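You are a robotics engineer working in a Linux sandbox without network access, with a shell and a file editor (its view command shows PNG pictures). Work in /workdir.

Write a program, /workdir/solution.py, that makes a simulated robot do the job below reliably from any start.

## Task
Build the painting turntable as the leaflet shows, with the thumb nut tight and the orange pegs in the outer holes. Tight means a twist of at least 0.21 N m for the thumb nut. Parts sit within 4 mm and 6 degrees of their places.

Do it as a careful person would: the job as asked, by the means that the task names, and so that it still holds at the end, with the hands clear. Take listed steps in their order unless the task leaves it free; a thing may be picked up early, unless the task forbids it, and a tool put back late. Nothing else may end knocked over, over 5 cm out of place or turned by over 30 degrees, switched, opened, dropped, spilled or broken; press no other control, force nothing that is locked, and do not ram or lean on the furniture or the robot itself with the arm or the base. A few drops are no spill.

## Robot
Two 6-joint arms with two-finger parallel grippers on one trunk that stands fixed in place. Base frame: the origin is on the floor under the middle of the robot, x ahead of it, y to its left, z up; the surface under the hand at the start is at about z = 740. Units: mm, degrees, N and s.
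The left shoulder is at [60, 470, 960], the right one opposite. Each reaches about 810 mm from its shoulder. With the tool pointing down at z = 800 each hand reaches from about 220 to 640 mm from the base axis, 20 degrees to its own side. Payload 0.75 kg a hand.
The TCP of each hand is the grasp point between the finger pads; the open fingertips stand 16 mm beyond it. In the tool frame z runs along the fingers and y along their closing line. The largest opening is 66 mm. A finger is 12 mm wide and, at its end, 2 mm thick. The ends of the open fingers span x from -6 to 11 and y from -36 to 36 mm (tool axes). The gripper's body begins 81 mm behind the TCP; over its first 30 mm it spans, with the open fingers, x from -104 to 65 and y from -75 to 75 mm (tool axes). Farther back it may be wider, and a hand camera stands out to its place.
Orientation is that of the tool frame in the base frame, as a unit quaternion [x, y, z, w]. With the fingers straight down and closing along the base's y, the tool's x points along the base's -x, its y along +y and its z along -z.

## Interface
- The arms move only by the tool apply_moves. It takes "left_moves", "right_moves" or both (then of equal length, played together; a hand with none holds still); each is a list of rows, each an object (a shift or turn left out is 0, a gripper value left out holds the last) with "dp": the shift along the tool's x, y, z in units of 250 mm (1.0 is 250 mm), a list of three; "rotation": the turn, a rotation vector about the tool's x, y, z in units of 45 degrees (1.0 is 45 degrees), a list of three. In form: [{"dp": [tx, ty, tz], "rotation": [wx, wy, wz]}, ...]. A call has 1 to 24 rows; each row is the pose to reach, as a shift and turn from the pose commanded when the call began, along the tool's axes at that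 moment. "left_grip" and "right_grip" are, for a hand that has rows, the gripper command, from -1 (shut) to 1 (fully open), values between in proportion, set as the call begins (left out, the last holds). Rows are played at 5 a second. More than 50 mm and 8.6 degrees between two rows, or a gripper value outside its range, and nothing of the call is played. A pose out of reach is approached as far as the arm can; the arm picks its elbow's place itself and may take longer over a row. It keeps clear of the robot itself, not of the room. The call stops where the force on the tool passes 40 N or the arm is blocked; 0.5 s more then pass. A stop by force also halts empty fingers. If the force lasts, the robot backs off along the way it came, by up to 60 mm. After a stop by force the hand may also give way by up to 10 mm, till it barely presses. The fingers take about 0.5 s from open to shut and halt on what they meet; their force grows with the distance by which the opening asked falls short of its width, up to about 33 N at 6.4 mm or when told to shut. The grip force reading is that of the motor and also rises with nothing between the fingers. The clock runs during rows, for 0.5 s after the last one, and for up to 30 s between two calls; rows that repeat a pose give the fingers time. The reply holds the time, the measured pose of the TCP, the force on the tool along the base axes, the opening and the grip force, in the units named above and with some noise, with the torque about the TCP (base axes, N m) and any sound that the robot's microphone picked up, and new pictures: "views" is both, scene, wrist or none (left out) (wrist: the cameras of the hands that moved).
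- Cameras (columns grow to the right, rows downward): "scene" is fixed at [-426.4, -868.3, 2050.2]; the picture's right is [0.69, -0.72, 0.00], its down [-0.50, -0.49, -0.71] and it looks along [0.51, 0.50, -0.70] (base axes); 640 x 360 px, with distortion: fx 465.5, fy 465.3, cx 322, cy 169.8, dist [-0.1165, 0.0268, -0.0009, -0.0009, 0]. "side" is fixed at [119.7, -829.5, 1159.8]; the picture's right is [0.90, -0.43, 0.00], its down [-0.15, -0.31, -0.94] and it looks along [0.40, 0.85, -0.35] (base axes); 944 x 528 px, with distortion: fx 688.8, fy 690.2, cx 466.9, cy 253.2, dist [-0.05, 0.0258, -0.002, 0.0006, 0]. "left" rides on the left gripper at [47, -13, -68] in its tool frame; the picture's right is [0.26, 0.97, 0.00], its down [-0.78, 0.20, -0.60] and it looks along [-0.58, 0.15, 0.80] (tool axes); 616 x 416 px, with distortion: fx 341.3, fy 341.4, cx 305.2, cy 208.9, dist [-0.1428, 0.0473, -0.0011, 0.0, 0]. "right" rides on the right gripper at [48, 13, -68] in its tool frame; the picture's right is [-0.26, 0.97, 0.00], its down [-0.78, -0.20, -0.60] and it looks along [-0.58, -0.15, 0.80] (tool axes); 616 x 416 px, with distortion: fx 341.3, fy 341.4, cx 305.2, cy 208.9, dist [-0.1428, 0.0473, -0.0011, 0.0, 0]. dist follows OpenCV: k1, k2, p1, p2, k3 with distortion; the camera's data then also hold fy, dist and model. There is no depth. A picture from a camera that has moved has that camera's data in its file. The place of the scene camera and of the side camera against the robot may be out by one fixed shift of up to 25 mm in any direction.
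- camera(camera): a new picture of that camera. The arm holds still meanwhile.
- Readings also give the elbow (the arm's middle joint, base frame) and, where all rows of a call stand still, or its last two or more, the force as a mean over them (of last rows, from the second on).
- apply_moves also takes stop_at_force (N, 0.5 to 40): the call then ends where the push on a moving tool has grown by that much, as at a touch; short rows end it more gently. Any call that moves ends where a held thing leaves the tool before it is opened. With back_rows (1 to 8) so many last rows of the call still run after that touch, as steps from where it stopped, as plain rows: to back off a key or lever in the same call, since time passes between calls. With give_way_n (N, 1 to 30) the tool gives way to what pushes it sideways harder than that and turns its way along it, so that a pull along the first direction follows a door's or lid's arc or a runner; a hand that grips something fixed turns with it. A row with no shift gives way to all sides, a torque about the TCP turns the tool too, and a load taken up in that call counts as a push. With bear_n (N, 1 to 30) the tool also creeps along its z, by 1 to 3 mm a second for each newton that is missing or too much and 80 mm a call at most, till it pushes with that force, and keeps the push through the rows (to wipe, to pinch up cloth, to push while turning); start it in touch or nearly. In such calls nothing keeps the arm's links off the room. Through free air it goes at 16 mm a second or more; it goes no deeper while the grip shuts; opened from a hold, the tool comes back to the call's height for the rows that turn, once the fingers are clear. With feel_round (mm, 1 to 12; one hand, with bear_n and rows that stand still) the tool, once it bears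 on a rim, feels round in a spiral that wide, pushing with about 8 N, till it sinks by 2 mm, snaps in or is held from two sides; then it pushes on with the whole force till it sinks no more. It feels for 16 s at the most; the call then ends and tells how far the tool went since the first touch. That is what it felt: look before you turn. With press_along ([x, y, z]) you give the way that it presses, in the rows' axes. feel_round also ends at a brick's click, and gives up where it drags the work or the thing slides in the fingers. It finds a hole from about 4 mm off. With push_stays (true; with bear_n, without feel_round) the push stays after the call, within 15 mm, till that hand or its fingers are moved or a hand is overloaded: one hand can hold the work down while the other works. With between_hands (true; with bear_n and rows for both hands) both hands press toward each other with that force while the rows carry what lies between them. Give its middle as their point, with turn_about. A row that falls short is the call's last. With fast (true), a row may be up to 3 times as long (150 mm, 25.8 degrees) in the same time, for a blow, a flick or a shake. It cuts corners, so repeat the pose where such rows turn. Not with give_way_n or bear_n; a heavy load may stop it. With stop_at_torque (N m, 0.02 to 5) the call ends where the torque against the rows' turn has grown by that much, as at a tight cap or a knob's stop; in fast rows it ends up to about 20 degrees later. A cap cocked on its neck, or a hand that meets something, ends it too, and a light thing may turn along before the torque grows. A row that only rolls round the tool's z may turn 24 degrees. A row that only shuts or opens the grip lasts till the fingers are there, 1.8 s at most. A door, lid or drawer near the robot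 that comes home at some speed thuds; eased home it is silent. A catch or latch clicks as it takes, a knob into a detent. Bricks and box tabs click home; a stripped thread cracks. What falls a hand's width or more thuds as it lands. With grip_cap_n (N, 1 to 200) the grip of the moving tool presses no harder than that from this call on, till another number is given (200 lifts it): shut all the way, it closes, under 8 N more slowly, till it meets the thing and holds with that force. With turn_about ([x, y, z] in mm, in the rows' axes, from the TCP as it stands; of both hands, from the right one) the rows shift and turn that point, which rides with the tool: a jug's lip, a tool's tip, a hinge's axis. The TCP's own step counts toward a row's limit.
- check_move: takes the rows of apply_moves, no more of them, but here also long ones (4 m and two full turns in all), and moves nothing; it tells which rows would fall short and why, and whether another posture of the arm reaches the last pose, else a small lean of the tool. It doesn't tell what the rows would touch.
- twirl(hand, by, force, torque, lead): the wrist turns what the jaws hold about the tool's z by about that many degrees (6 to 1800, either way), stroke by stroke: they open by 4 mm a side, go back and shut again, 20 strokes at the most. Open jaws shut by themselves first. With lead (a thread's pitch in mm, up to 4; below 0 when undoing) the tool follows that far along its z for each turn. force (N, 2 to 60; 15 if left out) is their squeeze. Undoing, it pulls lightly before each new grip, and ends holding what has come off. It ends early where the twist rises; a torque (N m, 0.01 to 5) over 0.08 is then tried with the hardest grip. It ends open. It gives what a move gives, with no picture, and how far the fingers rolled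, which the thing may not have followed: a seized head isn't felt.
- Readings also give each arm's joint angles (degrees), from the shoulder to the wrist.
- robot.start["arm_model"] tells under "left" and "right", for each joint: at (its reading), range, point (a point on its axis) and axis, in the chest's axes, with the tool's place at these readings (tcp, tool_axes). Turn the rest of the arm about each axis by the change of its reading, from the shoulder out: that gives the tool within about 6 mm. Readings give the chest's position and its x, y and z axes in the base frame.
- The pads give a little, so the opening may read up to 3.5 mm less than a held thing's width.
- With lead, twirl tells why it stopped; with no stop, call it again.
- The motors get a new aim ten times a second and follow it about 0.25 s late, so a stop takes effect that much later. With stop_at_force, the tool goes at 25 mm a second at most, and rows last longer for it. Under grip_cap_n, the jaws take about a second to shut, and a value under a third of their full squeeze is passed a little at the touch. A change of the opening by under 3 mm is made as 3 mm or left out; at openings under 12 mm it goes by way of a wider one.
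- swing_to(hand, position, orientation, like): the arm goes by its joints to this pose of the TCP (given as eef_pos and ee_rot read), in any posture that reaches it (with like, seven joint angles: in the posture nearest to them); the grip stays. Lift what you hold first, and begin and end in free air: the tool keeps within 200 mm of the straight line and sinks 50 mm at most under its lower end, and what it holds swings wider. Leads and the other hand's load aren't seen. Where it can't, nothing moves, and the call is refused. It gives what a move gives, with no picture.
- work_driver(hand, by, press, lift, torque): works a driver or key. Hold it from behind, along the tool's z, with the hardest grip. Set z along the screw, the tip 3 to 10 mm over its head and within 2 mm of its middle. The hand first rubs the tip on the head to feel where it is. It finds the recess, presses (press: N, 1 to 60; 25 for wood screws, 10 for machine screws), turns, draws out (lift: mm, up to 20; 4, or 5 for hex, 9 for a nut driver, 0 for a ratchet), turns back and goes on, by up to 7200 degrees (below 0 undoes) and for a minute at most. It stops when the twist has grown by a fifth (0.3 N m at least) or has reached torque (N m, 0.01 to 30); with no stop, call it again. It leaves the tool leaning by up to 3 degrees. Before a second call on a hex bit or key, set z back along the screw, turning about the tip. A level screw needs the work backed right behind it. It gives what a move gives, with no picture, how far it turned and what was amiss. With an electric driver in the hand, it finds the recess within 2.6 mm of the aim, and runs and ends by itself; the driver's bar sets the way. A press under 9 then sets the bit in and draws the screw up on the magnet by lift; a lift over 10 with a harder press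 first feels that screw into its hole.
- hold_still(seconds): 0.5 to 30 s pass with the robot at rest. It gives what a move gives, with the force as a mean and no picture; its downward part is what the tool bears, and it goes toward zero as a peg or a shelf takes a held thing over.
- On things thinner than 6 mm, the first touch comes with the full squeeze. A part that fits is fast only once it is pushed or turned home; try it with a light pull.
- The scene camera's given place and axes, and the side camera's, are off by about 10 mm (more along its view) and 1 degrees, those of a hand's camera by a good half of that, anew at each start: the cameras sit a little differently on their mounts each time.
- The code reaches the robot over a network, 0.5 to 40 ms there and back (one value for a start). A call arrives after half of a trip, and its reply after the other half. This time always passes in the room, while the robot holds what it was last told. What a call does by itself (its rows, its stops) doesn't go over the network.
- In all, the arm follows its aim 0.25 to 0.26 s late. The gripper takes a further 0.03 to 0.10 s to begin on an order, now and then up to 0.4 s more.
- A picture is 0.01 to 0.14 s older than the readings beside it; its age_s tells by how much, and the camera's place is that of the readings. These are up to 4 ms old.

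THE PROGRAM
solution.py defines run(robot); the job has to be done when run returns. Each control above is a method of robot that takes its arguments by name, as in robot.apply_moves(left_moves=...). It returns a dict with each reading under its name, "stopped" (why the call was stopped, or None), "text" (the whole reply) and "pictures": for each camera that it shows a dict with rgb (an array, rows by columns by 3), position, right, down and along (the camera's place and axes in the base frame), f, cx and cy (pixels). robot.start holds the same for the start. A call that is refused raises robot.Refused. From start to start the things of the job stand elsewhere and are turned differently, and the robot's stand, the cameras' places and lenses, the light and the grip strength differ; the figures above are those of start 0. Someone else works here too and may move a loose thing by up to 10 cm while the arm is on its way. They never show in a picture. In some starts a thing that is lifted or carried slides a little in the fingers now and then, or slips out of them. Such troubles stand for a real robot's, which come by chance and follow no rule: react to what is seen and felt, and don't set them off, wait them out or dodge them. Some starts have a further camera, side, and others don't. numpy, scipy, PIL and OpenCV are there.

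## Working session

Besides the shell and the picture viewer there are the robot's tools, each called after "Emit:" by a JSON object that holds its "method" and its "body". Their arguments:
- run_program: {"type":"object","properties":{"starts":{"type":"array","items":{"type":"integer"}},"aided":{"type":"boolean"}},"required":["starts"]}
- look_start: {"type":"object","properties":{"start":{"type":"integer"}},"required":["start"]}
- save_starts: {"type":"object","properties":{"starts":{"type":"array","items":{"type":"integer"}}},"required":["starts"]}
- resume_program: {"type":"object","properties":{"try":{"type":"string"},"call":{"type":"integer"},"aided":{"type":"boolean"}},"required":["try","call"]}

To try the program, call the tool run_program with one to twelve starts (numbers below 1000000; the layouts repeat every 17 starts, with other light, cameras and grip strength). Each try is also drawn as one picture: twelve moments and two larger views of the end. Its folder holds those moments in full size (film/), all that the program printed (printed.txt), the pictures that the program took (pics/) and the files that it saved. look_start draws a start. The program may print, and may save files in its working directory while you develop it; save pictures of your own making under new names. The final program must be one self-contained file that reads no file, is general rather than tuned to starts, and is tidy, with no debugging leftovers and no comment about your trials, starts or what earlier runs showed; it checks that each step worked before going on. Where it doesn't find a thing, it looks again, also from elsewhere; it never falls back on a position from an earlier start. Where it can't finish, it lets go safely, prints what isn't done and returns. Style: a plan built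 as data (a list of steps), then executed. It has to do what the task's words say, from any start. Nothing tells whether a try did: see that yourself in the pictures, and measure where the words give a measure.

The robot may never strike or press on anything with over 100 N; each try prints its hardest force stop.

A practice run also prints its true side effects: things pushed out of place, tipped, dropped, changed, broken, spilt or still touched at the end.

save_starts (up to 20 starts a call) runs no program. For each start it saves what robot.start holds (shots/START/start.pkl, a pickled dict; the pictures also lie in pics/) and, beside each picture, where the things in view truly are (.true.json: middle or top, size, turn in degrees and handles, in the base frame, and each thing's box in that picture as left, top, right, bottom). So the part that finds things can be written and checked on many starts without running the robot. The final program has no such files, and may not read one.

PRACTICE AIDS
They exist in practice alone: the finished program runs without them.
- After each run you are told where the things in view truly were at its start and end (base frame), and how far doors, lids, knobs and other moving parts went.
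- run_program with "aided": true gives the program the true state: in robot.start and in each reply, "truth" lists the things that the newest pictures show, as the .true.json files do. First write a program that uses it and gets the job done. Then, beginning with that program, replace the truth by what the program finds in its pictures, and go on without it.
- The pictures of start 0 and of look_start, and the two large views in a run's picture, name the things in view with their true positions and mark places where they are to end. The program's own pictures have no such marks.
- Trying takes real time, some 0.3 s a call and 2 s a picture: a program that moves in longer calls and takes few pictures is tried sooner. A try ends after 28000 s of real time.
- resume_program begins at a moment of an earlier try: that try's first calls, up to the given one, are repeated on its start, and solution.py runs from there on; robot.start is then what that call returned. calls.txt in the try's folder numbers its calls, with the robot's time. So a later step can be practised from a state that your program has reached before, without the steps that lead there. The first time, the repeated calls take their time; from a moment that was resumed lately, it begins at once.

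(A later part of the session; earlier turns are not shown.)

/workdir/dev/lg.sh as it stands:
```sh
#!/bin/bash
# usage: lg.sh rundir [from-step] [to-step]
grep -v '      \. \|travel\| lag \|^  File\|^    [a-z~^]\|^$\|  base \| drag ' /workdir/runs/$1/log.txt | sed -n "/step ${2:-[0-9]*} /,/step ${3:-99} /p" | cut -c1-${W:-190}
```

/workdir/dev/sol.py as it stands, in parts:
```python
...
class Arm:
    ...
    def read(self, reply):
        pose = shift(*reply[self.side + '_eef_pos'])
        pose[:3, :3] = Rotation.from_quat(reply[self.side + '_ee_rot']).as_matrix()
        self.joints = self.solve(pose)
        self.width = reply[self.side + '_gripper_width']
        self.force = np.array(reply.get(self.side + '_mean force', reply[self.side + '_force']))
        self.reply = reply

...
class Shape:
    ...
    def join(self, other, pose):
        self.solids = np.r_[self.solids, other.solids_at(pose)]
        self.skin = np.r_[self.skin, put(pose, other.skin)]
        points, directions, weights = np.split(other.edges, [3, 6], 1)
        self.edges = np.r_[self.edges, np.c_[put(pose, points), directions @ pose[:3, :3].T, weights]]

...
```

```bash
cd /workdir && W=185 dev/lg.sh 052_start5 | grep -v "grasp\|  see \|shut"; grep travel runs/052_start5/log.txt | awk '$5<0' | head
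```

```text
1028 === step 23 fit panel 1 wall 0 cpu 1
1033   work [(336.1 46.1 767.5 y-13.2 l0.0) m0.96 s0.73 t1.00] was (336.1 46.4 768.0 y-13.3 l0.0)
1033   cross [(335.6 45.1 776.5 y78.0 l0.3) m0.75 s0.96 t1.00] spin -0.04
1035   host left base [(336.6 45.3 768.0 y-13.3 l0.0) m1.00 s0.20 t1.00] change [ 0.28 -0.94  0.    0.    0.   -0.1 ]
1035   post [(410.7 -74.1 751.8 y-13.3 l0.4) m0.73 s1.00 t1.00] top [ 99.6 -99.5  79.8]
1037   host left base [(335.9 45.8 768.0 y-13.2 l0.0) m1.00 s0.21 t1.00] change [-0.32 -0.28  0.01  0.   -0.   -0.03]
1037   post [(216.0 -28.4 751.9 y-13.4 l0.3) m0.70 s1.00 t1.00] top [-100.   -99.6   79.9]
1050   load panel [(464.7 306.9 784.9 y10.7 l0.1) m1.00 s0.11 t0.25] change [-0.1   0.07  0.2  -0.06 -0.47 -0.01] or 1.00 [ 1.   0.1  1.9 -0.   3.7 -0.2] width 1.80
1055   watch (344.1 -164.4 927.0 y-53.5 l131.6) 8.77 18
1057   host right base [(335.8 46.5 768.3 y-13.2 l0.2) m0.94 s0.46 t1.00] change [-0.29  0.4  -0.07  0.18 -0.01  0.03]
1057   host left base [(332.1 42.1 768.0 y-13.2 l0.0) m0.00 s0.00 t0.00] change [-4. -4.  0.  0.  0.  0.]
1057   load panel [(320.8 -53.9 867.6 y166.6 l1.2) m0.56 s0.70 t0.86] change [ 0.45 -0.14  0.23 -0.11  0.18 -0.06] or 0.80 [-4.5 -0.4 -0.8 -0.1  0.2  0.5] width 1.80
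1066   above [[-0.2, -1.0, 88.0], [-0.0, -0.2, 87.6]]
1069   load panel [(312.9 -50.8 839.8 y166.8 l0.2) m0.77 s0.70 t0.95] change [-0.01  0.03  0.1  -0.07 -0.29 -0.01] or 0.76 [-0.   0.   0.1 -0.1 -0.3 -0. ] width 1.80
1069   entered to 71.98 of 80.00 (0.3 0.1 71.7 y-0.1 l0.2) [ 0.94 -2.4   1.34]
1074   load panel [(313.3 -51.8 813.7 y166.7 l1.1) m0.73 s0.73 t0.94] change [ 0.12 -0.1  -0.34 -0.06  0.13  0.1 ] or 0.89 [ 1.4 -0.1 -0.6 -0.   0.2 -0.3] width 1.80
1074   lowered to 47.38 aim 32.98 (-1.6 1.1 46.2 y0.3 l1.2) [ 0.99 -2.93  0.85]
1081   host right base [(335.9 46.7 767.9 y-13.2 l0.2) m0.93 s0.56 t1.00] change [-0.26  0.6  -0.5   0.22  0.01  0.01]
1081   host left base [(332.1 42.1 768.0 y-13.2 l0.0) m0.00 s0.00 t0.00] change [-4. -4.  0.  0.  0.  0.]
1081   load panel [(314.3 -49.6 868.3 y167.6 l0.7) m0.79 s0.71 t0.96] change [ 0.2   0.02  0.07 -0.02  0.31 -0.34] or 0.79 [ 0.2  0.   0.1 -0.   0.3 -0.3] width 1.80
1084   above [[-0.0, -0.4, 86.5], [0.0, -0.3, 86.3]]
1087   load panel [(310.7 -49.1 839.7 y166.4 l0.3) m0.85 s0.70 t0.93] change [-1.63 -0.07 -0.3  -0.06 -0.35  0.43] or 0.88 [-1.7 -0.2 -1.1 -0.1  0.3  0.3] width 1.80
1087   entered to 72.11 of 80.00 (2.1 -0.6 71.7 y-0.4 l0.3) [ 0.48 -0.71  1.27]
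1098   load panel [(312.6 -50.9 768.2 y166.5 l0.3) m0.77 s0.48 t0.90] change [ 0.21  0.08 -0.02  0.52 -0.36  0.25] or 0.77 [ 0.3  0.1  0.   0.4 -0.3  0.2] width 1.80
1098   lowered to 0.75 aim -7.86 (-0.1 0.7 0.2 y-0.3 l0.3) [-0.58 -1.46 10.52]
1104 fitted panel [(311.7 -50.3 767.9 y-13.2 l0.3) m0.92 s0.54 t0.14] off [-1.6  0.1 -0.2  0.   0.3 -0. ]
1104 === step 24 fit panel 2 wall 114 cpu 21
1109   work [(335.9 46.1 767.9 y-13.3 l0.0) m0.94 s0.57 t1.00] was (336.1 46.1 768.0 y-13.2 l0.0)
1109   cross [(335.3 45.2 776.7 y77.9 l0.5) m0.77 s0.96 t1.00] spin -0.04
1111   host left base [(336.4 46.1 768.0 y-13.2 l0.0) m0.92 s0.28 t1.00] change [ 0.44  0.09  0.01 -0.01  0.01  0.05]
1111   post [(456.1 120.5 752.0 y-13.1 l0.2) m0.67 s1.00 t1.00] top [99.7 99.8 79.9]
1113   host left base [(336.5 45.5 768.0 y-13.3 l0.0) m1.00 s0.21 t1.00] change [ 0.46 -0.67 -0.01  0.   -0.   -0.07]
1113   post [(410.3 -74.2 751.7 y-13.5 l0.3) m0.78 s1.00 t1.00] top [ 99.7 -99.6  79.7]
1128   load panel [(477.5 272.4 784.7 y10.5 l0.8) m0.98 s0.13 t0.00] change [-0.14  0.18 -0.14 -0.05 -0.31  0.07] or 0.98 [-0.1  0.2 -0.1 -0.1 -0.3  0.1] width 1.80
1133   watch (316.1 -3.2 925.6 y-144.0 l132.5) 8.62 17
1135   host right base [(336.6 45.8 767.7 y-13.1 l0.1) m0.97 s0.34 t1.00] change [ 0.82  0.03 -0.25  0.   -0.07  0.18]
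1135   host left base [(335.7 44.5 767.9 y-13.3 l0.0) m0.97 s0.07 t1.00] change [-0.26 -1.66 -0.06  0.01 -0.03 -0.08]
1135   load panel [(436.4 23.2 866.1 y77.0 l1.2) m0.96 s0.69 t0.94] change [-2.11 -0.17  0.65 -0.2   0.34  0.23] or 0.96 [-2.1 -0.2  0.7 -0.2  0.3  0.2] width 1.80
1140   above [[0.6, 0.1, 85.9], [0.3, 0.2, 85.6]]
1143   load panel [(432.7 21.5 842.2 y76.6 l0.5) m0.98 s0.70 t0.93] change [-0.23 -0.09  0.01  0.01  0.    0.14] or 0.98 [-0.2 -0.1  0.   0.   0.   0.1] width 1.80
1143   entered to 74.54 of 80.00 (-0.1 -0.1 74.2 y-0.0 l0.4) [ 0.9  -0.91  1.65]
1154   load panel [(433.6 21.6 768.0 y77.0 l0.1) m0.88 s0.48 t0.83] change [-0.19 -0.12 -0.29  0.4   0.4  -0.06] or 0.87 [-0.2 -0.1 -0.3  0.4  0.4 -0. ] width 1.80
1154   lowered to 0.18 aim -7.56 (0.2 -0.9 0.1 y0.4 l0.1) [-0.22  1.22  6.58]
1160 fitted panel [(433.2 20.3 767.0 y77.2 l0.6) m0.99 s0.47 t0.37] off [-2.9 -0.9 -1.1 -0.1  0.6  0.5]
1160 === step 25 fit panel 3 wall 199 cpu 34
1165   work [(336.3 46.3 768.0 y-13.2 l0.0) m0.95 s0.57 t1.00] was (335.9 46.1 768.0 y-13.3 l0.0)
1165   cross [(335.6 45.3 776.8 y77.9 l0.5) m0.76 s0.97 t1.00] spin -0.01
1167   host left base [(336.1 46.6 768.0 y-13.2 l0.0) m1.00 s0.23 t1.00] change [-0.21  0.31  0.01 -0.   -0.    0.01]
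1167   post [(261.8 166.5 751.9 y-13.4 l0.4) m0.59 s1.00 t1.00] top [-99.8  99.4  79.9]
1169   host left base [(336.1 45.9 768.0 y-13.2 l0.0) m1.00 s0.21 t1.00] change [-0.16 -0.35  0.01  0.   -0.    0.01]
1169   post [(216.1 -28.2 751.8 y-13.0 l0.3) m0.59 s1.00 t1.00] top [-100.2  -99.5   79.8]
1182   load panel [(486.0 239.3 784.6 y10.3 l0.3) m0.98 s0.11 t0.00] change [-0.    0.19 -0.19  0.04 -0.16  0.06] or 0.96 [ 0.   0.1 -0.8 -0.   0.6 -0.1] width 1.80
1187   watch (344.8 -38.1 982.2 y-26.8 l144.0) 5.28 11
1189   host right base [(335.5 46.2 768.2 y-13.2 l0.2) m0.98 s0.40 t1.00] change [-0.83 -0.03  0.43  0.09  0.14  0.  ]
1189   host left base [(336.1 45.7 768.0 y-13.2 l0.0) m0.98 s0.04 t1.00] change [-0.23 -0.53  0.01 -0.01  0.    0.01]
1189   load panel [(240.7 71.4 868.3 y-103.6 l0.7) m0.63 s0.78 t0.98] change [ 2.06 -0.04  0.11 -0.08  0.14  0.2 ] or 0.81 [ 3.5 -0.1 -0.8 -0.  -0.2 -0.3] width 1.80
1191   above [[0.3, 0.2, 86.1], [0.4, 0.2, 86.0]]
1194   load panel [(239.7 70.1 840.1 y-103.2 l0.3) m0.91 s0.72 t0.97] change [ 0.24 -0.02 -0.24 -0.02  0.26 -0.13] or 0.91 [ 0.3  0.  -0.2 -0.   0.2 -0.1] width 1.80
1194   entered to 72.55 of 80.00 (-1.2 0.5 72.1 y0.1 l0.3) [ 0.14 -0.97  1.71]
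1205   load panel [(241.8 69.3 767.2 y-103.3 l0.1) m0.87 s0.45 t0.87] change [0.35 0.3  0.22 0.38 0.44 0.3 ] or 0.64 [ 0.6  0.1 -1.   0.3 -0.8  0.3] width 2.10
1205   lowered to -0.62 aim -7.81 (-0.8 2.7 -0.8 y0.0 l0.1) [-1.4   2.83 16.78]
1211 fitted panel [(239.9 69.1 767.2 y-103.3 l0.1) m0.95 s0.28 t0.36] off [-0.2  0.9 -0.8 -0.1 -0.  -0. ]
1211 === step 26 fit panel 4 wall 283 cpu 45
1216   work [(336.6 45.9 767.8 y-13.1 l0.0) m0.85 s0.47 t1.00] was (336.3 46.3 768.0 y-13.2 l0.0)
1216   cross [(335.6 45.1 776.7 y77.9 l0.5) m0.77 s0.96 t1.00] spin -0.03
1218   host left base [(336.4 46.4 768.1 y-13.3 l0.0) m0.99 s0.25 t1.00] change [-0.08  0.21  0.03 -0.01  0.01 -0.13]
1218   post [(456.7 120.6 751.8 y-13.9 l0.4) m0.88 s1.00 t1.00] top [99.5 99.5 79.8]
1220   host left base [(335.9 46.3 768.0 y-13.2 l0.0) m1.00 s0.23 t1.00] change [-0.62  0.37 -0.01  0.    0.   -0.04]
1220   post [(262.0 166.0 751.8 y-12.9 l0.3) m0.72 s1.00 t1.00] top [-99.6  99.9  79.8]
1233   load panel [(491.8 205.0 783.7 y10.5 l0.8) m0.94 s0.11 t0.00] change [-0.    0.12 -0.2  -0.03  0.06  0.04] or 0.87 [ 0.   0.  -0.9 -0.1 -0.2 -0. ] width 1.80
1237   watch (247.1 36.4 982.6 y-117.3 l144.6) 5.01 14
1239   host right base [(336.1 46.1 768.0 y-13.2 l0.0) m0.98 s0.36 t1.00] change [-0.43  0.19  0.    0.03 -0.01 -0.03]
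1239   host left base [(337.0 45.4 767.9 y-13.0 l0.0) m0.85 s0.02 t1.00] change [ 0.25 -0.51 -0.07  0.03  0.01  0.09]
1239   load panel [(357.5 142.9 868.7 y-13.1 l0.5) m0.89 s0.77 t0.83] change [ 2.34  0.02 -0.76 -0.11  0.15 -0.32] or 0.85 [ 2.4 -0.  -1.1 -0.1 -0.1 -0.3] width 1.80
1244   above [[0.0, 0.3, 86.6], [-0.1, -0.4, 86.6]]
1247   load panel [(359.8 143.6 839.3 y-13.5 l0.6) m0.89 s0.72 t0.86] change [-0.65  0.07 -0.17 -0.18 -0.35 -0.04] or 0.87 [-0.6 -0.  -0.3 -0.  -0.4 -0. ] width 1.80
1247   entered to 71.91 of 80.00 (0.5 0.6 71.3 y-0.2 l0.6) [ 0.23 -0.67  1.62]
1258   load panel [(359.3 143.5 767.7 y-13.2 l0.5) m0.93 s0.48 t0.85] change [-0.29 -0.14 -0.05 -0.52  0.27 -0.06] or 0.93 [-0.3 -0.1 -0.1 -0.5  0.3 -0.1] width 1.80
1258   lowered to -0.19 aim -7.89 (-0.0 0.4 -0.3 y0.1 l0.5) [-1.32  0.87 14.93]
1264 fitted panel [(362.2 142.7 768.4 y166.6 l0.3) m0.97 s0.49 t0.21] off [-3.  -0.3  0.3 -0.2  0.3 -0.2]
1264 === step 27 look the turntable over wall 371 cpu 56
1268   work [(336.2 46.0 768.4 y-13.1 l0.0) m0.91 s0.23 t1.00] was (336.6 45.9 768.0 y-13.1 l0.0)
1272   work [(335.7 45.8 768.2 y-13.3 l0.0) m0.90 s0.32 t1.00] was (336.6 45.9 768.0 y-13.1 l0.0)
1272   cross [(335.7 45.2 776.7 y77.8 l0.1) m0.81 s0.99 t1.00] spin 0.00
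1275   cross [(335.2 45.1 776.5 y77.8 l0.3) m0.84 s1.00 t1.00] spin -0.04
1275 fitted thumb nut [(335.5 45.8 815.0 y78.5 l0.1) m0.78 s1.00 t0.12] off [ 0.   0.2  0.  -0.1  0.   0.7]
1275   cross [(335.2 45.1 776.4 y77.8 l0.3) m0.84 s1.00 t1.00] spin -0.00
1275 fitted peg [(350.9 115.4 804.5 y77.8 l1.0) m0.72 s0.88 t0.44] off [-0.7 -0.1 -0.5  1.  -0.1 -0. ]
1275   cross [(335.2 45.1 776.4 y77.8 l0.3) m0.83 s1.00 t1.00] spin 0.00
1275 fitted peg [(320.1 -25.3 804.9 y77.8 l1.5) m0.62 s0.94 t0.70] off [-0.8  0.2 -0.1  1.4 -0.6  0. ]
1275   cross [(335.2 45.1 776.5 y77.8 l0.3) m0.83 s1.00 t1.00] spin 0.00
1275 fitted peg [(265.2 62.7 804.9 y166.1 l1.8) m0.79 s0.92 t0.15] off [ 0.5  0.5 -0.1  1.8 -0.1 -0. ]
1275   cross [(335.2 45.1 776.4 y77.8 l0.3) m0.84 s1.00 t1.00] spin -0.00
1275 fitted peg [(405.5 28.4 804.2 y165.9 l0.6) m0.75 s0.79 t0.99] off [ 0.   0.1 -0.8 -0.6  0.1 -0.1]
1275 fitted post [(410.4 -74.4 750.9 y-14.1 l0.1) m0.88 s0.64 t0.98] off [ 0.3  0.2 -0.8  0.4  0.2 -0.5]
1275 fitted post [(215.4 -31.6 751.8 y-13.1 l0.3) m0.00 s0.00 t0.00] off [ 0.7 -2.9 -0.  -0.   0.   0. ]
1275 fitted post [(456.9 120.4 751.8 y-14.1 l0.5) m0.67 s0.07 t1.00] off [ 0.9  0.5 -0.   0.2  0.3 -0. ]
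1275 fitted post [(261.0 165.9 751.4 y-13.1 l0.3) m0.88 s0.64 t1.00] off [-0.3 -0.2 -0.4 -0.3 -0.  -0.1]
1275 fitted panel [(311.7 -50.4 768.1 y-13.3 l0.3) m1.00 s0.67 t0.75] off [-1.1  0.4  0.1 -0.3  0.1 -0.1]
1275 fitted panel [(433.3 24.8 768.0 y77.2 l0.1) m0.96 s0.63 t0.98] off [ 1.9 -0.1 -0.  -0.1  0.   0.5]
1275 fitted panel [(239.4 68.5 767.8 y-103.3 l0.3) m0.98 s0.30 t0.60] off [-0.1  1.1 -0.2  0.1  0.3  0.1]
1275 fitted panel [(357.9 143.3 768.7 y166.3 l0.9) m1.00 s0.66 t0.95] off [ 0.7 -0.3  0.7 -0.2  0.9 -0.4]
1277 fitted post [(216.5 -28.1 752.5 y-12.5 l0.5) m0.93 s0.74 t1.00] off [1.  0.8 0.7 0.7 0.5 0.6]
1277 fitted post [(454.9 121.4 752.0 y-13.6 l0.8) m0.95 s0.79 t0.99] off [-1.3  0.9  0.2  0.2  0.9  0.5]
```

View /workdir/runs/052_start5/film.png

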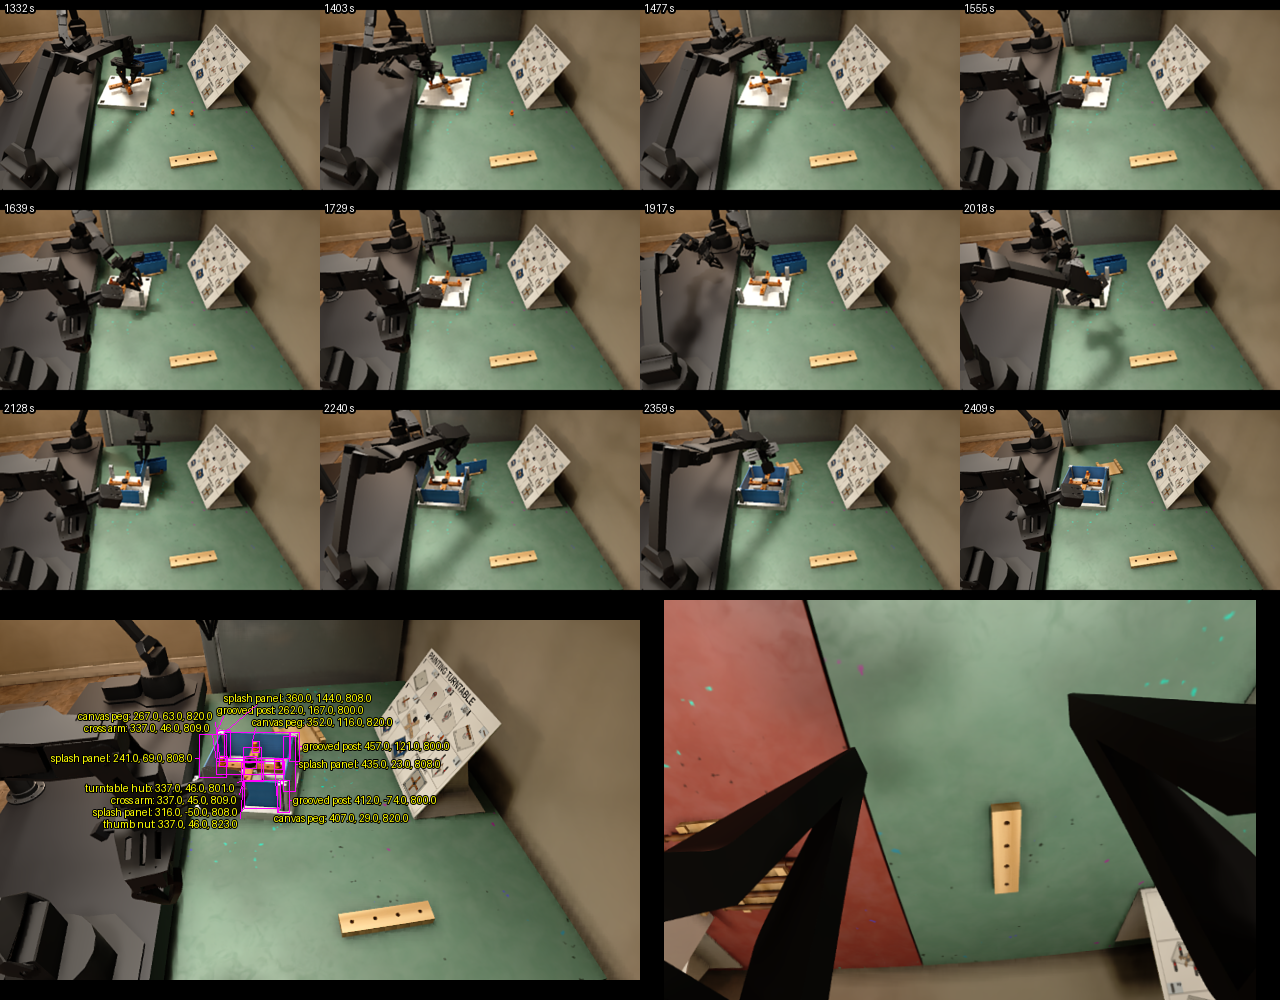

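```bash
cd /workdir && echo '{"tries":4}' > dev/cfg.json; df -h /workdir | tail -1; du -sh runs
```

```text
/dev/vda        252G  5.5G   76G   7% /
3.9G	runs
```

Emit:
{"method": "run_program", "body": {"starts": [44,50,49,37,38,43,47,58]}}

```text
start 44: the program ran to its end; ended at 2266 s after 1188 calls; force stops 0; side effects: none; picture: runs/053_start44/film.png
truly, at the start (base frame, mm): 
truly, at the end (base frame, mm): ball bearing middle [324.0, 46.0, 772.0], turned -105.0 degrees; turntable hub middle [324.0, 45.0, 801.0], turned 82.0 degrees; cross arm middle [324.0, 44.0, 809.0], turned 83.0 degrees; cross arm middle [324.0, 44.0, 809.0], turned -7.0 degrees; canvas peg middle [332.0, 115.0, 820.0], turned -134.0 degrees; grooved post middle [410.0, -67.0, 800.0], turned 83.0 degrees; splash panel middle [312.0, -55.0, 808.0], turned -7.0 degrees; canvas peg middle [315.0, -27.0, 820.0], turned -72.0 degrees; grooved post middle [212.0, -41.0, 800.0], turned -97.0 degrees; splash panel middle [424.0, 31.0, 808.0], turned -97.0 degrees; canvas peg middle [252.0, 53.0, 820.0], turned -57.0 degrees; grooved post middle [436.0, 132.0, 800.0], turned -97.0 degrees; splash panel middle [225.0, 57.0, 808.0], turned -97.0 degrees; canvas peg middle [395.0, 35.0, 820.0], turned -152.0 degrees; grooved post middle [238.0, 158.0, 800.0], turned -6.0 degrees; splash panel middle [337.0, 145.0, 808.0], turned 172.0 degrees
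Trouble in the step "fit peg 1": the peg was not where it had been
done wall 2359 cpu 363 calls 1188

start 50: the program ran to its end; ended at 2316 s after 1233 calls; force stops 0; side effects: none; picture: runs/053_start50/film.png
truly, at the start (base frame, mm): 
truly, at the end (base frame, mm): ball bearing middle [330.0, 38.0, 772.0], turned 144.0 degrees; turntable hub middle [330.0, 38.0, 801.0], turned 86.0 degrees; cross arm middle [330.0, 37.0, 809.0], turned -92.0 degrees; cross arm middle [330.0, 37.0, 809.0], turned -4.0 degrees; canvas peg middle [327.0, -35.0, 820.0], turned -176.0 degrees; grooved post middle [423.0, -69.0, 800.0], turned -4.0 degrees; splash panel middle [323.0, -63.0, 808.0], turned -4.0 degrees; canvas peg middle [332.0, 109.0, 820.0], turned 54.0 degrees; grooved post middle [436.0, 131.0, 800.0], turned 176.0 degrees; splash panel middle [430.0, 30.0, 808.0], turned -94.0 degrees; canvas peg middle [258.0, 42.0, 820.0], turned -7.0 degrees; grooved post middle [224.0, -56.0, 800.0], turned -4.0 degrees; splash panel middle [231.0, 43.0, 808.0], turned -94.0 degrees; canvas peg middle [402.0, 32.0, 820.0], turned 86.0 degrees; grooved post middle [236.0, 144.0, 800.0], turned 177.0 degrees; splash panel middle [337.0, 137.0, 808.0], turned -4.0 degrees
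done wall 2335 cpu 367 calls 1233

start 49: the program ran to its end; ended at 2243 s after 1175 calls; force stops 0; side effects: none; picture: runs/053_start49/film.png
truly, at the start (base frame, mm): 
truly, at the end (base frame, mm): ball bearing middle [332.0, 45.0, 772.0], turned -19.0 degrees; turntable hub middle [332.0, 44.0, 801.0], turned -3.0 degrees; cross arm middle [332.0, 43.0, 809.0], turned 89.0 degrees; cross arm middle [332.0, 44.0, 809.0], turned -3.0 degrees; canvas peg middle [334.0, 115.0, 820.0], turned -64.0 degrees; grooved post middle [428.0, -60.0, 800.0], turned 87.0 degrees; splash panel middle [329.0, -56.0, 808.0], turned 177.0 degrees; canvas peg middle [330.0, -29.0, 820.0], turned -63.0 degrees; grooved post middle [228.0, -51.0, 800.0], turned -93.0 degrees; splash panel middle [433.0, 41.0, 808.0], turned -92.0 degrees; canvas peg middle [260.0, 47.0, 820.0], turned -42.0 degrees; grooved post middle [437.0, 140.0, 800.0], turned 178.0 degrees; splash panel middle [233.0, 48.0, 808.0], turned -92.0 degrees; canvas peg middle [404.0, 40.0, 820.0], turned 14.0 degrees; grooved post middle [237.0, 148.0, 800.0], turned -2.0 degrees; splash panel middle [338.0, 144.0, 808.0], turned -2.0 degrees
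done wall 2306 cpu 334 calls 1175

start 37: the program ran to its end; ended at 2375 s after 1455 calls; force stops 0; side effects: none; picture: runs/053_start37/film.png
truly, at the start (base frame, mm): ball bearing middle [384.0, -469.0, 744.0], turned 37.0 degrees; turntable hub middle [537.0, -248.0, 764.0], turned -6.0 degrees; cross arm middle [554.0, -316.0, 746.0], turned -2.0 degrees; cross arm middle [610.0, -369.0, 746.0], turned -2.0 degrees; canvas peg middle [425.0, -310.0, 756.0], turned 44.0 degrees; grooved post middle [368.0, 333.0, 788.0], turned -104.0 degrees; splash panel middle [507.0, 270.0, 788.0], turned 15.0 degrees; canvas peg middle [548.0, -425.0, 763.0], turned -90.0 degrees; grooved post middle [584.0, 369.0, 788.0], turned -82.0 degrees; splash panel middle [517.0, 235.0, 788.0], turned 15.0 degrees; canvas peg middle [593.0, -426.0, 763.0], turned -90.0 degrees; grooved post middle [721.0, 258.0, 788.0], turned -94.0 degrees; splash panel middle [526.0, 201.0, 788.0], turned 15.0 degrees; canvas peg middle [558.0, -186.0, 756.0], turned 151.0 degrees; grooved post middle [785.0, 309.0, 788.0], turned -77.0 degrees; splash panel middle [536.0, 166.0, 788.0], turned 15.0 degrees
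truly, at the end (base frame, mm): ball bearing middle [328.0, 4.0, 772.0], turned 8.0 degrees; turntable hub middle [328.0, 3.0, 801.0], turned -5.0 degrees; cross arm middle [328.0, 3.0, 809.0], turned 86.0 degrees; cross arm middle [329.0, 3.0, 809.0], turned -5.0 degrees; canvas peg middle [334.0, 74.0, 820.0], turned -122.0 degrees; grooved post middle [418.0, -105.0, 800.0], turned -95.0 degrees; splash panel middle [320.0, -97.0, 808.0], turned -5.0 degrees; canvas peg middle [323.0, -69.0, 820.0], turned -51.0 degrees; grooved post middle [220.0, -87.0, 800.0], turned -95.0 degrees; splash panel middle [428.0, -7.0, 808.0], turned -95.0 degrees; canvas peg middle [257.0, 9.0, 820.0], turned -34.0 degrees; grooved post middle [437.0, 94.0, 800.0], turned 175.0 degrees; splash panel middle [229.0, 11.0, 808.0], turned -95.0 degrees; canvas peg middle [400.0, -3.0, 820.0], turned 163.0 degrees; grooved post middle [238.0, 112.0, 800.0], turned -95.0 degrees; splash panel middle [338.0, 102.0, 808.0], turned -5.0 degrees
done wall 2421 cpu 325 calls 1455

start 38: the program ran to its end; ended at 2264 s after 1198 calls; force stops 0; side effects: none; picture: runs/053_start38/film.png
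truly, at the start (base frame, mm): ball bearing middle [288.0, -122.0, 744.0], turned 82.0 degrees; turntable hub middle [613.0, -492.0, 764.0], turned -126.0 degrees; cross arm middle [485.0, -211.0, 746.0], turned 2.0 degrees; cross arm middle [571.0, -277.0, 746.0], turned -10.0 degrees; canvas peg middle [431.0, -376.0, 756.0], turned -69.0 degrees; grooved post middle [473.0, 398.0, 788.0], turned -79.0 degrees; splash panel middle [490.0, 286.0, 788.0], turned 0.0 degrees; canvas peg middle [570.0, -336.0, 749.0], turned -170.0 degrees; grooved post middle [447.0, 337.0, 788.0], turned -90.0 degrees; splash panel middle [490.0, 250.0, 788.0], turned 0.0 degrees; canvas peg middle [700.0, -222.0, 756.0], turned -45.0 degrees; grooved post middle [701.0, 337.0, 788.0], turned -69.0 degrees; splash panel middle [491.0, 214.0, 788.0], turned 0.0 degrees; canvas peg middle [755.0, -328.0, 756.0], turned 135.0 degrees; grooved post middle [545.0, 433.0, 788.0], turned -126.0 degrees; splash panel middle [491.0, 178.0, 788.0], turned 0.0 degrees
truly, at the end (base frame, mm): ball bearing middle [323.0, 21.0, 772.0], turned 72.0 degrees; turntable hub middle [323.0, 21.0, 801.0], turned -3.0 degrees; cross arm middle [324.0, 20.0, 809.0], turned 88.0 degrees; cross arm middle [324.0, 20.0, 809.0], turned -3.0 degrees; canvas peg middle [326.0, 92.0, 820.0], turned -175.0 degrees; grooved post middle [221.0, -77.0, 800.0], turned -92.0 degrees; splash panel middle [321.0, -80.0, 808.0], turned -2.0 degrees; canvas peg middle [321.0, -52.0, 820.0], turned 148.0 degrees; grooved post middle [421.0, -83.0, 800.0], turned 88.0 degrees; splash panel middle [424.0, 18.0, 808.0], turned 88.0 degrees; canvas peg middle [252.0, 24.0, 820.0], turned -139.0 degrees; grooved post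 middle [227.0, 123.0, 800.0], turned 88.0 degrees; splash panel middle [224.0, 22.0, 808.0], turned -92.0 degrees; canvas peg middle [396.0, 17.0, 820.0], turned 116.0 degrees; grooved post middle [427.0, 118.0, 800.0], turned 178.0 degrees; splash panel middle [328.0, 121.0, 808.0], turned -1.0 degrees
done wall 2330 cpu 344 calls 1198

start 43: the program ran to its end; ended at 2212 s after 1161 calls; force stops 0; side effects: none; picture: runs/053_start43/film.png
truly, at the start (base frame, mm): ball bearing middle [311.0, -164.0, 744.0], turned 114.0 degrees; turntable hub middle [333.0, -82.0, 764.0], turned -73.0 degrees; cross arm middle [614.0, -211.0, 746.0], turned 34.0 degrees; cross arm middle [543.0, -306.0, 746.0], turned 4.0 degrees; canvas peg middle [381.0, -346.0, 756.0], turned -3.0 degrees; grooved post middle [422.0, 382.0, 788.0], turned -67.0 degrees; splash panel middle [468.0, 285.0, 788.0], turned 2.0 degrees; canvas peg middle [529.0, -364.0, 749.0], turned 6.0 degrees; grooved post middle [617.0, 316.0, 788.0], turned -111.0 degrees; splash panel middle [469.0, 249.0, 788.0], turned 2.0 degrees; canvas peg middle [637.0, -383.0, 749.0], turned 165.0 degrees; grooved post middle [700.0, 269.0, 788.0], turned -57.0 degrees; splash panel middle [471.0, 213.0, 788.0], turned 2.0 degrees; canvas peg middle [736.0, -231.0, 756.0], turned -67.0 degrees; grooved post middle [672.0, 425.0, 788.0], turned -93.0 degrees; splash panel middle [472.0, 177.0, 788.0], turned 2.0 degrees
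truly, at the end (base frame, mm): ball bearing middle [328.0, 23.0, 772.0], turned 93.0 degrees; turntable hub middle [328.0, 23.0, 801.0], turned -95.0 degrees; cross arm middle [328.0, 22.0, 809.0], turned 87.0 degrees; cross arm middle [328.0, 22.0, 809.0], turned -5.0 degrees; canvas peg middle [332.0, 94.0, 820.0], turned -125.0 degrees; grooved post middle [421.0, -85.0, 800.0], turned -94.0 degrees; splash panel middle [322.0, -77.0, 808.0], turned 176.0 degrees; canvas peg middle [324.0, -50.0, 820.0], turned 7.0 degrees; grooved post middle [221.0, -69.0, 800.0], turned -95.0 degrees; splash panel middle [429.0, 14.0, 808.0], turned 86.0 degrees; canvas peg middle [257.0, 28.0, 820.0], turned -111.0 degrees; grooved post middle [236.0, 130.0, 800.0], turned -5.0 degrees; splash panel middle [229.0, 30.0, 808.0], turned -94.0 degrees; canvas peg middle [400.0, 16.0, 820.0], turned -30.0 degrees; grooved post middle [436.0, 115.0, 800.0], turned 176.0 degrees; splash panel middle [337.0, 122.0, 808.0], turned -4.0 degrees
done wall 2278 cpu 331 calls 1161

start 47: the program ran to its end; ended at 2432 s after 1275 calls; force stops 0; side effects: none; picture: runs/053_start47/film.png
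truly, at the start (base frame, mm): ball bearing middle [632.0, -272.0, 744.0], turned -168.0 degrees; turntable hub middle [331.0, -176.0, 764.0], turned -155.0 degrees; cross arm middle [501.0, -176.0, 746.0], turned 166.0 degrees; cross arm middle [571.0, -327.0, 746.0], turned 6.0 degrees; canvas peg middle [422.0, -450.0, 756.0], turned 109.0 degrees; grooved post middle [516.0, 436.0, 788.0], turned -107.0 degrees; splash panel middle [468.0, 295.0, 788.0], turned -9.0 degrees; canvas peg middle [539.0, -415.0, 763.0], turned -81.0 degrees; grooved post middle [598.0, 271.0, 788.0], turned -82.0 degrees; splash panel middle [463.0, 260.0, 788.0], turned -9.0 degrees; canvas peg middle [627.0, -155.0, 756.0], turned -114.0 degrees; grooved post middle [553.0, 362.0, 788.0], turned -80.0 degrees; splash panel middle [457.0, 224.0, 788.0], turned -9.0 degrees; canvas peg middle [643.0, -349.0, 749.0], turned 11.0 degrees; grooved post middle [793.0, 334.0, 788.0], turned -52.0 degrees; splash panel middle [452.0, 189.0, 788.0], turned -9.0 degrees
truly, at the end (base frame, mm): ball bearing middle [332.0, 45.0, 772.0], turned -63.0 degrees; turntable hub middle [332.0, 44.0, 801.0], turned -100.0 degrees; cross arm middle [331.0, 44.0, 809.0], turned -99.0 degrees; cross arm middle [331.0, 44.0, 809.0], turned -10.0 degrees; canvas peg middle [343.0, 115.0, 820.0], turned -33.0 degrees; grooved post middle [414.0, -71.0, 800.0], turned -100.0 degrees; splash panel middle [316.0, -54.0, 808.0], turned 170.0 degrees; canvas peg middle [320.0, -27.0, 820.0], turned -47.0 degrees; grooved post middle [447.0, 127.0, 800.0], turned -99.0 degrees; splash panel middle [431.0, 27.0, 808.0], turned 80.0 degrees; canvas peg middle [402.0, 31.0, 820.0], turned -109.0 degrees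; grooved post middle [217.0, -38.0, 800.0], turned -100.0 degrees; splash panel middle [234.0, 60.0, 808.0], turned -99.0 degrees; canvas peg middle [261.0, 57.0, 820.0], turned -44.0 degrees; grooved post middle [250.0, 160.0, 800.0], turned -100.0 degrees; splash panel middle [349.0, 143.0, 808.0], turned -9.0 degrees
Trouble in the step "fit the bearing": the bearing was not where it had been
Trouble in the step "fit panel 2": the panel was not where it had been
Trouble in the step "fit panel 2": the panel was not where it had been
done wall 2497 cpu 399 calls 1275

start 58: the program ran to its end; ended at 2308 s after 1212 calls; force stops 0; side effects: none; picture: runs/053_start58/film.png
truly, at the start (base frame, mm): 
truly, at the end (base frame, mm): ball bearing middle [326.0, 27.0, 772.0], turned 14.0 degrees; turntable hub middle [326.0, 26.0, 801.0], turned 1.0 degrees; cross arm middle [326.0, 25.0, 809.0], turned -88.0 degrees; cross arm middle [326.0, 26.0, 809.0], turned 1.0 degrees; canvas peg middle [324.0, 97.0, 820.0], turned 132.0 degrees; grooved post middle [425.0, 128.0, 800.0], turned -179.0 degrees; splash panel middle [328.0, -74.0, 808.0], turned -179.0 degrees; canvas peg middle [329.0, -47.0, 820.0], turned -53.0 degrees; grooved post middle [428.0, -73.0, 800.0], turned -89.0 degrees; splash panel middle [427.0, 26.0, 808.0], turned -89.0 degrees; canvas peg middle [398.0, 26.0, 820.0], turned 71.0 degrees; grooved post middle [228.0, -75.0, 800.0], turned -89.0 degrees; splash panel middle [227.0, 24.0, 808.0], turned -89.0 degrees; canvas peg middle [254.0, 25.0, 820.0], turned 107.0 degrees; grooved post middle [225.0, 125.0, 800.0], turned -90.0 degrees; splash panel middle [326.0, 126.0, 808.0], turned 1.0 degrees
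Trouble in the step "fit the bearing": the right arm was stopped
done wall 2368 cpu 370 calls 1212
```

```bash
cd /workdir && cat > dev/sum.py <<'E'
import sys,re,glob
for d in sorted(sum((glob.glob('/workdir/runs/'+a) for a in sys.argv[1:]),[])):
    L=open(d+'/log.txt').read().splitlines(); print('##',d.split('/')[-1]); step=None; S={}
    for l in L:
        m=re.match(r'\s*(\d+) === step (\d+) (.*) wall',l)
        if m: step=m[2]+' '+m[3]; S[step]=dict(c=int(m[1]),ev=[]); continue
        if step is None: continue
        ev=S[step]['ev']
        m=re.search(r'entered to (\S+) of (\S+)',l)
        if m: ev.append('e%.0f'%(float(m[1])-float(m[2])))
        m=re.search(r'lowered to (\S+)',l)
        if m: ev.append('L%.1f'%float(m[1]))
        m=re.search(r'peg in\?.*peg \[(.*)\]',l)
        if m: ev.append('P%.0f'%float(m[1].split()[2]))
        m=re.search(r'nut pulled (\S+)',l)
        if m: ev.append('N'+m[1])
        m=re.search(r'travel (\w+) \d+ (\S+) (\S+)',l)
        if m and float(m[2])<-1: ev.append('T%s%s/%s'%(m[1][0],m[2],m[3]))
        if 'TROUBLE' in l: ev.append('TROUBLE(%s)'%l.split('Traceback')[0][-40:])
        if ' !! ' in l: ev.append('!!'+l.split('!!')[1][:70])
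        if ' rake ' in l: ev.append('RAKE')
        if 'stroke' in l and '  stroke' in l: S[step]['st']=S[step].get('st',0)+1; S[step]['last']=l[-150:]
        if ' grasp ' in l: ev.append('g')
    for k,v in S.items():
        ev=v['ev']; plain=re.fullmatch(r'g? ?(e\S+ L\S+( P\S+)?|N\S+)?',' '.join(ev))
        if not plain: print('  ',k,'@%d'%v['c'],' '.join(ev))
        if 'st' in v: print('  ',k,v['st'],v['last'])
E
python3 dev/sum.py '053_*'
```

```text
## 053_start37
   8 fit the upper cross arm @258 g e-1 e-8 L-0.3
   10 start the thumb nut @310 g g N0.30
   11 tighten the thumb nut 12  814   stroke 25.00 -0.04 [0.21 0.23 0.3  0.37] 31.00 [-0.1  1.   3.1]
   22 fit post 4 @1151 g g e-8 L0.6
   25 fit panel 3 @1322 g e-7 L61.4 e-9 L0.3
## 053_start38
   10 start the thumb nut @324 g g N0.22
   11 tighten the thumb nut 12  539   stroke 30.00 0.05 [0.12 0.15 0.22 0.31 0.28] 31.00 [-0.8  0.6  5.6]
   19 fit post 1 @741 g e-1 e-0 e-1 e-8 L0.0
   22 fit post 4 @899 g e-2 e1 e-8 L0.4
   24 fit panel 2 @1020 g e-4 e-10 L-0.2
## 053_start43
   10 start the thumb nut @330 g g N0.48
   11 tighten the thumb nut 12  543   stroke 25.00 0.05 [0.13 0.23 0.28 0.36] 30.40 [1.2 0.  2.4]
   25 fit panel 3 @1025 g e-7 L62.3 e-9 L0.3
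## 053_start44
   6 fit the hub @202 g g e-8 L-0.6
   10 start the thumb nut @346 g g N0.10
   11 tighten the thumb nut 13  573   stroke 25.00 0.09 [0.12 0.16 0.27 0.35] 30.40 [1.1 0.3 0.7]
   14 fit peg 1 @587 g TROUBLE(peg 1 the peg was not where it had been ) g e-11 L-5.9 P-2
## 053_start47
   5 fit the bearing @166 g TROUBLE(g the bearing was not where it had been ) g e-9 L-0.7
   10 start the thumb nut @354 g g N0.50
   11 tighten the thumb nut 12  571   stroke 103.00 0.06 [0.01 0.02 0.08 0.08 0.16 0.21 0.25 0.32] 30.60 [ 1.  -1.   3.3]
   16 fit peg 3 @671 g g e-8 L-4.1 P-1
   22 fit post 4 @932 g g e-9 L-0.6
   24 fit panel 2 @1051 g TROUBLE(l 2 the panel was not where it had been ) g TROUBLE(l 2 the panel was not where it had been ) g e-7 L-0.1
## 053_start49
   7 fit the lower cross arm @242 g e-2 e-8 L0.1
   8 fit the upper cross arm @287 g e-1 e-8 L-0.1
   10 start the thumb nut @341 g g N2.41
   11 tighten the thumb nut 12  554   stroke 49.00 0.09 [0.05 0.24 0.33] 30.00 [0.2 0.2 0.7]
   22 fit post 4 @888 g g e-9 L-0.5
## 053_start50
   7 fit the lower cross arm @221 RAKE RAKE RAKE g e-1 e-7 L0.6
   10 start the thumb nut @406 g g N0.61
   11 tighten the thumb nut 12  622   stroke 25.00 0.02 [0.14 0.2  0.27 0.35] 30.20 [-0.1  0.4  2.7]
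   23 fit panel 1 @993 g e-6 L61.0 e-7 L0.1
## 053_start58
   5 fit the bearing @170 g !! stopped in row 5 (right hand): the held thing left the tool; the comm TROUBLE(t the bearing the right arm was stopped ) g e-7 L-0.5
   10 start the thumb nut @363 g g N1.24
   11 tighten the thumb nut 12  576   stroke 25.00 0.05 [0.14 0.17 0.25 0.31] 30.80 [-0.5 -0.1 -1.6]
   22 fit post 4 @916 g g e-9 L-0.5
```

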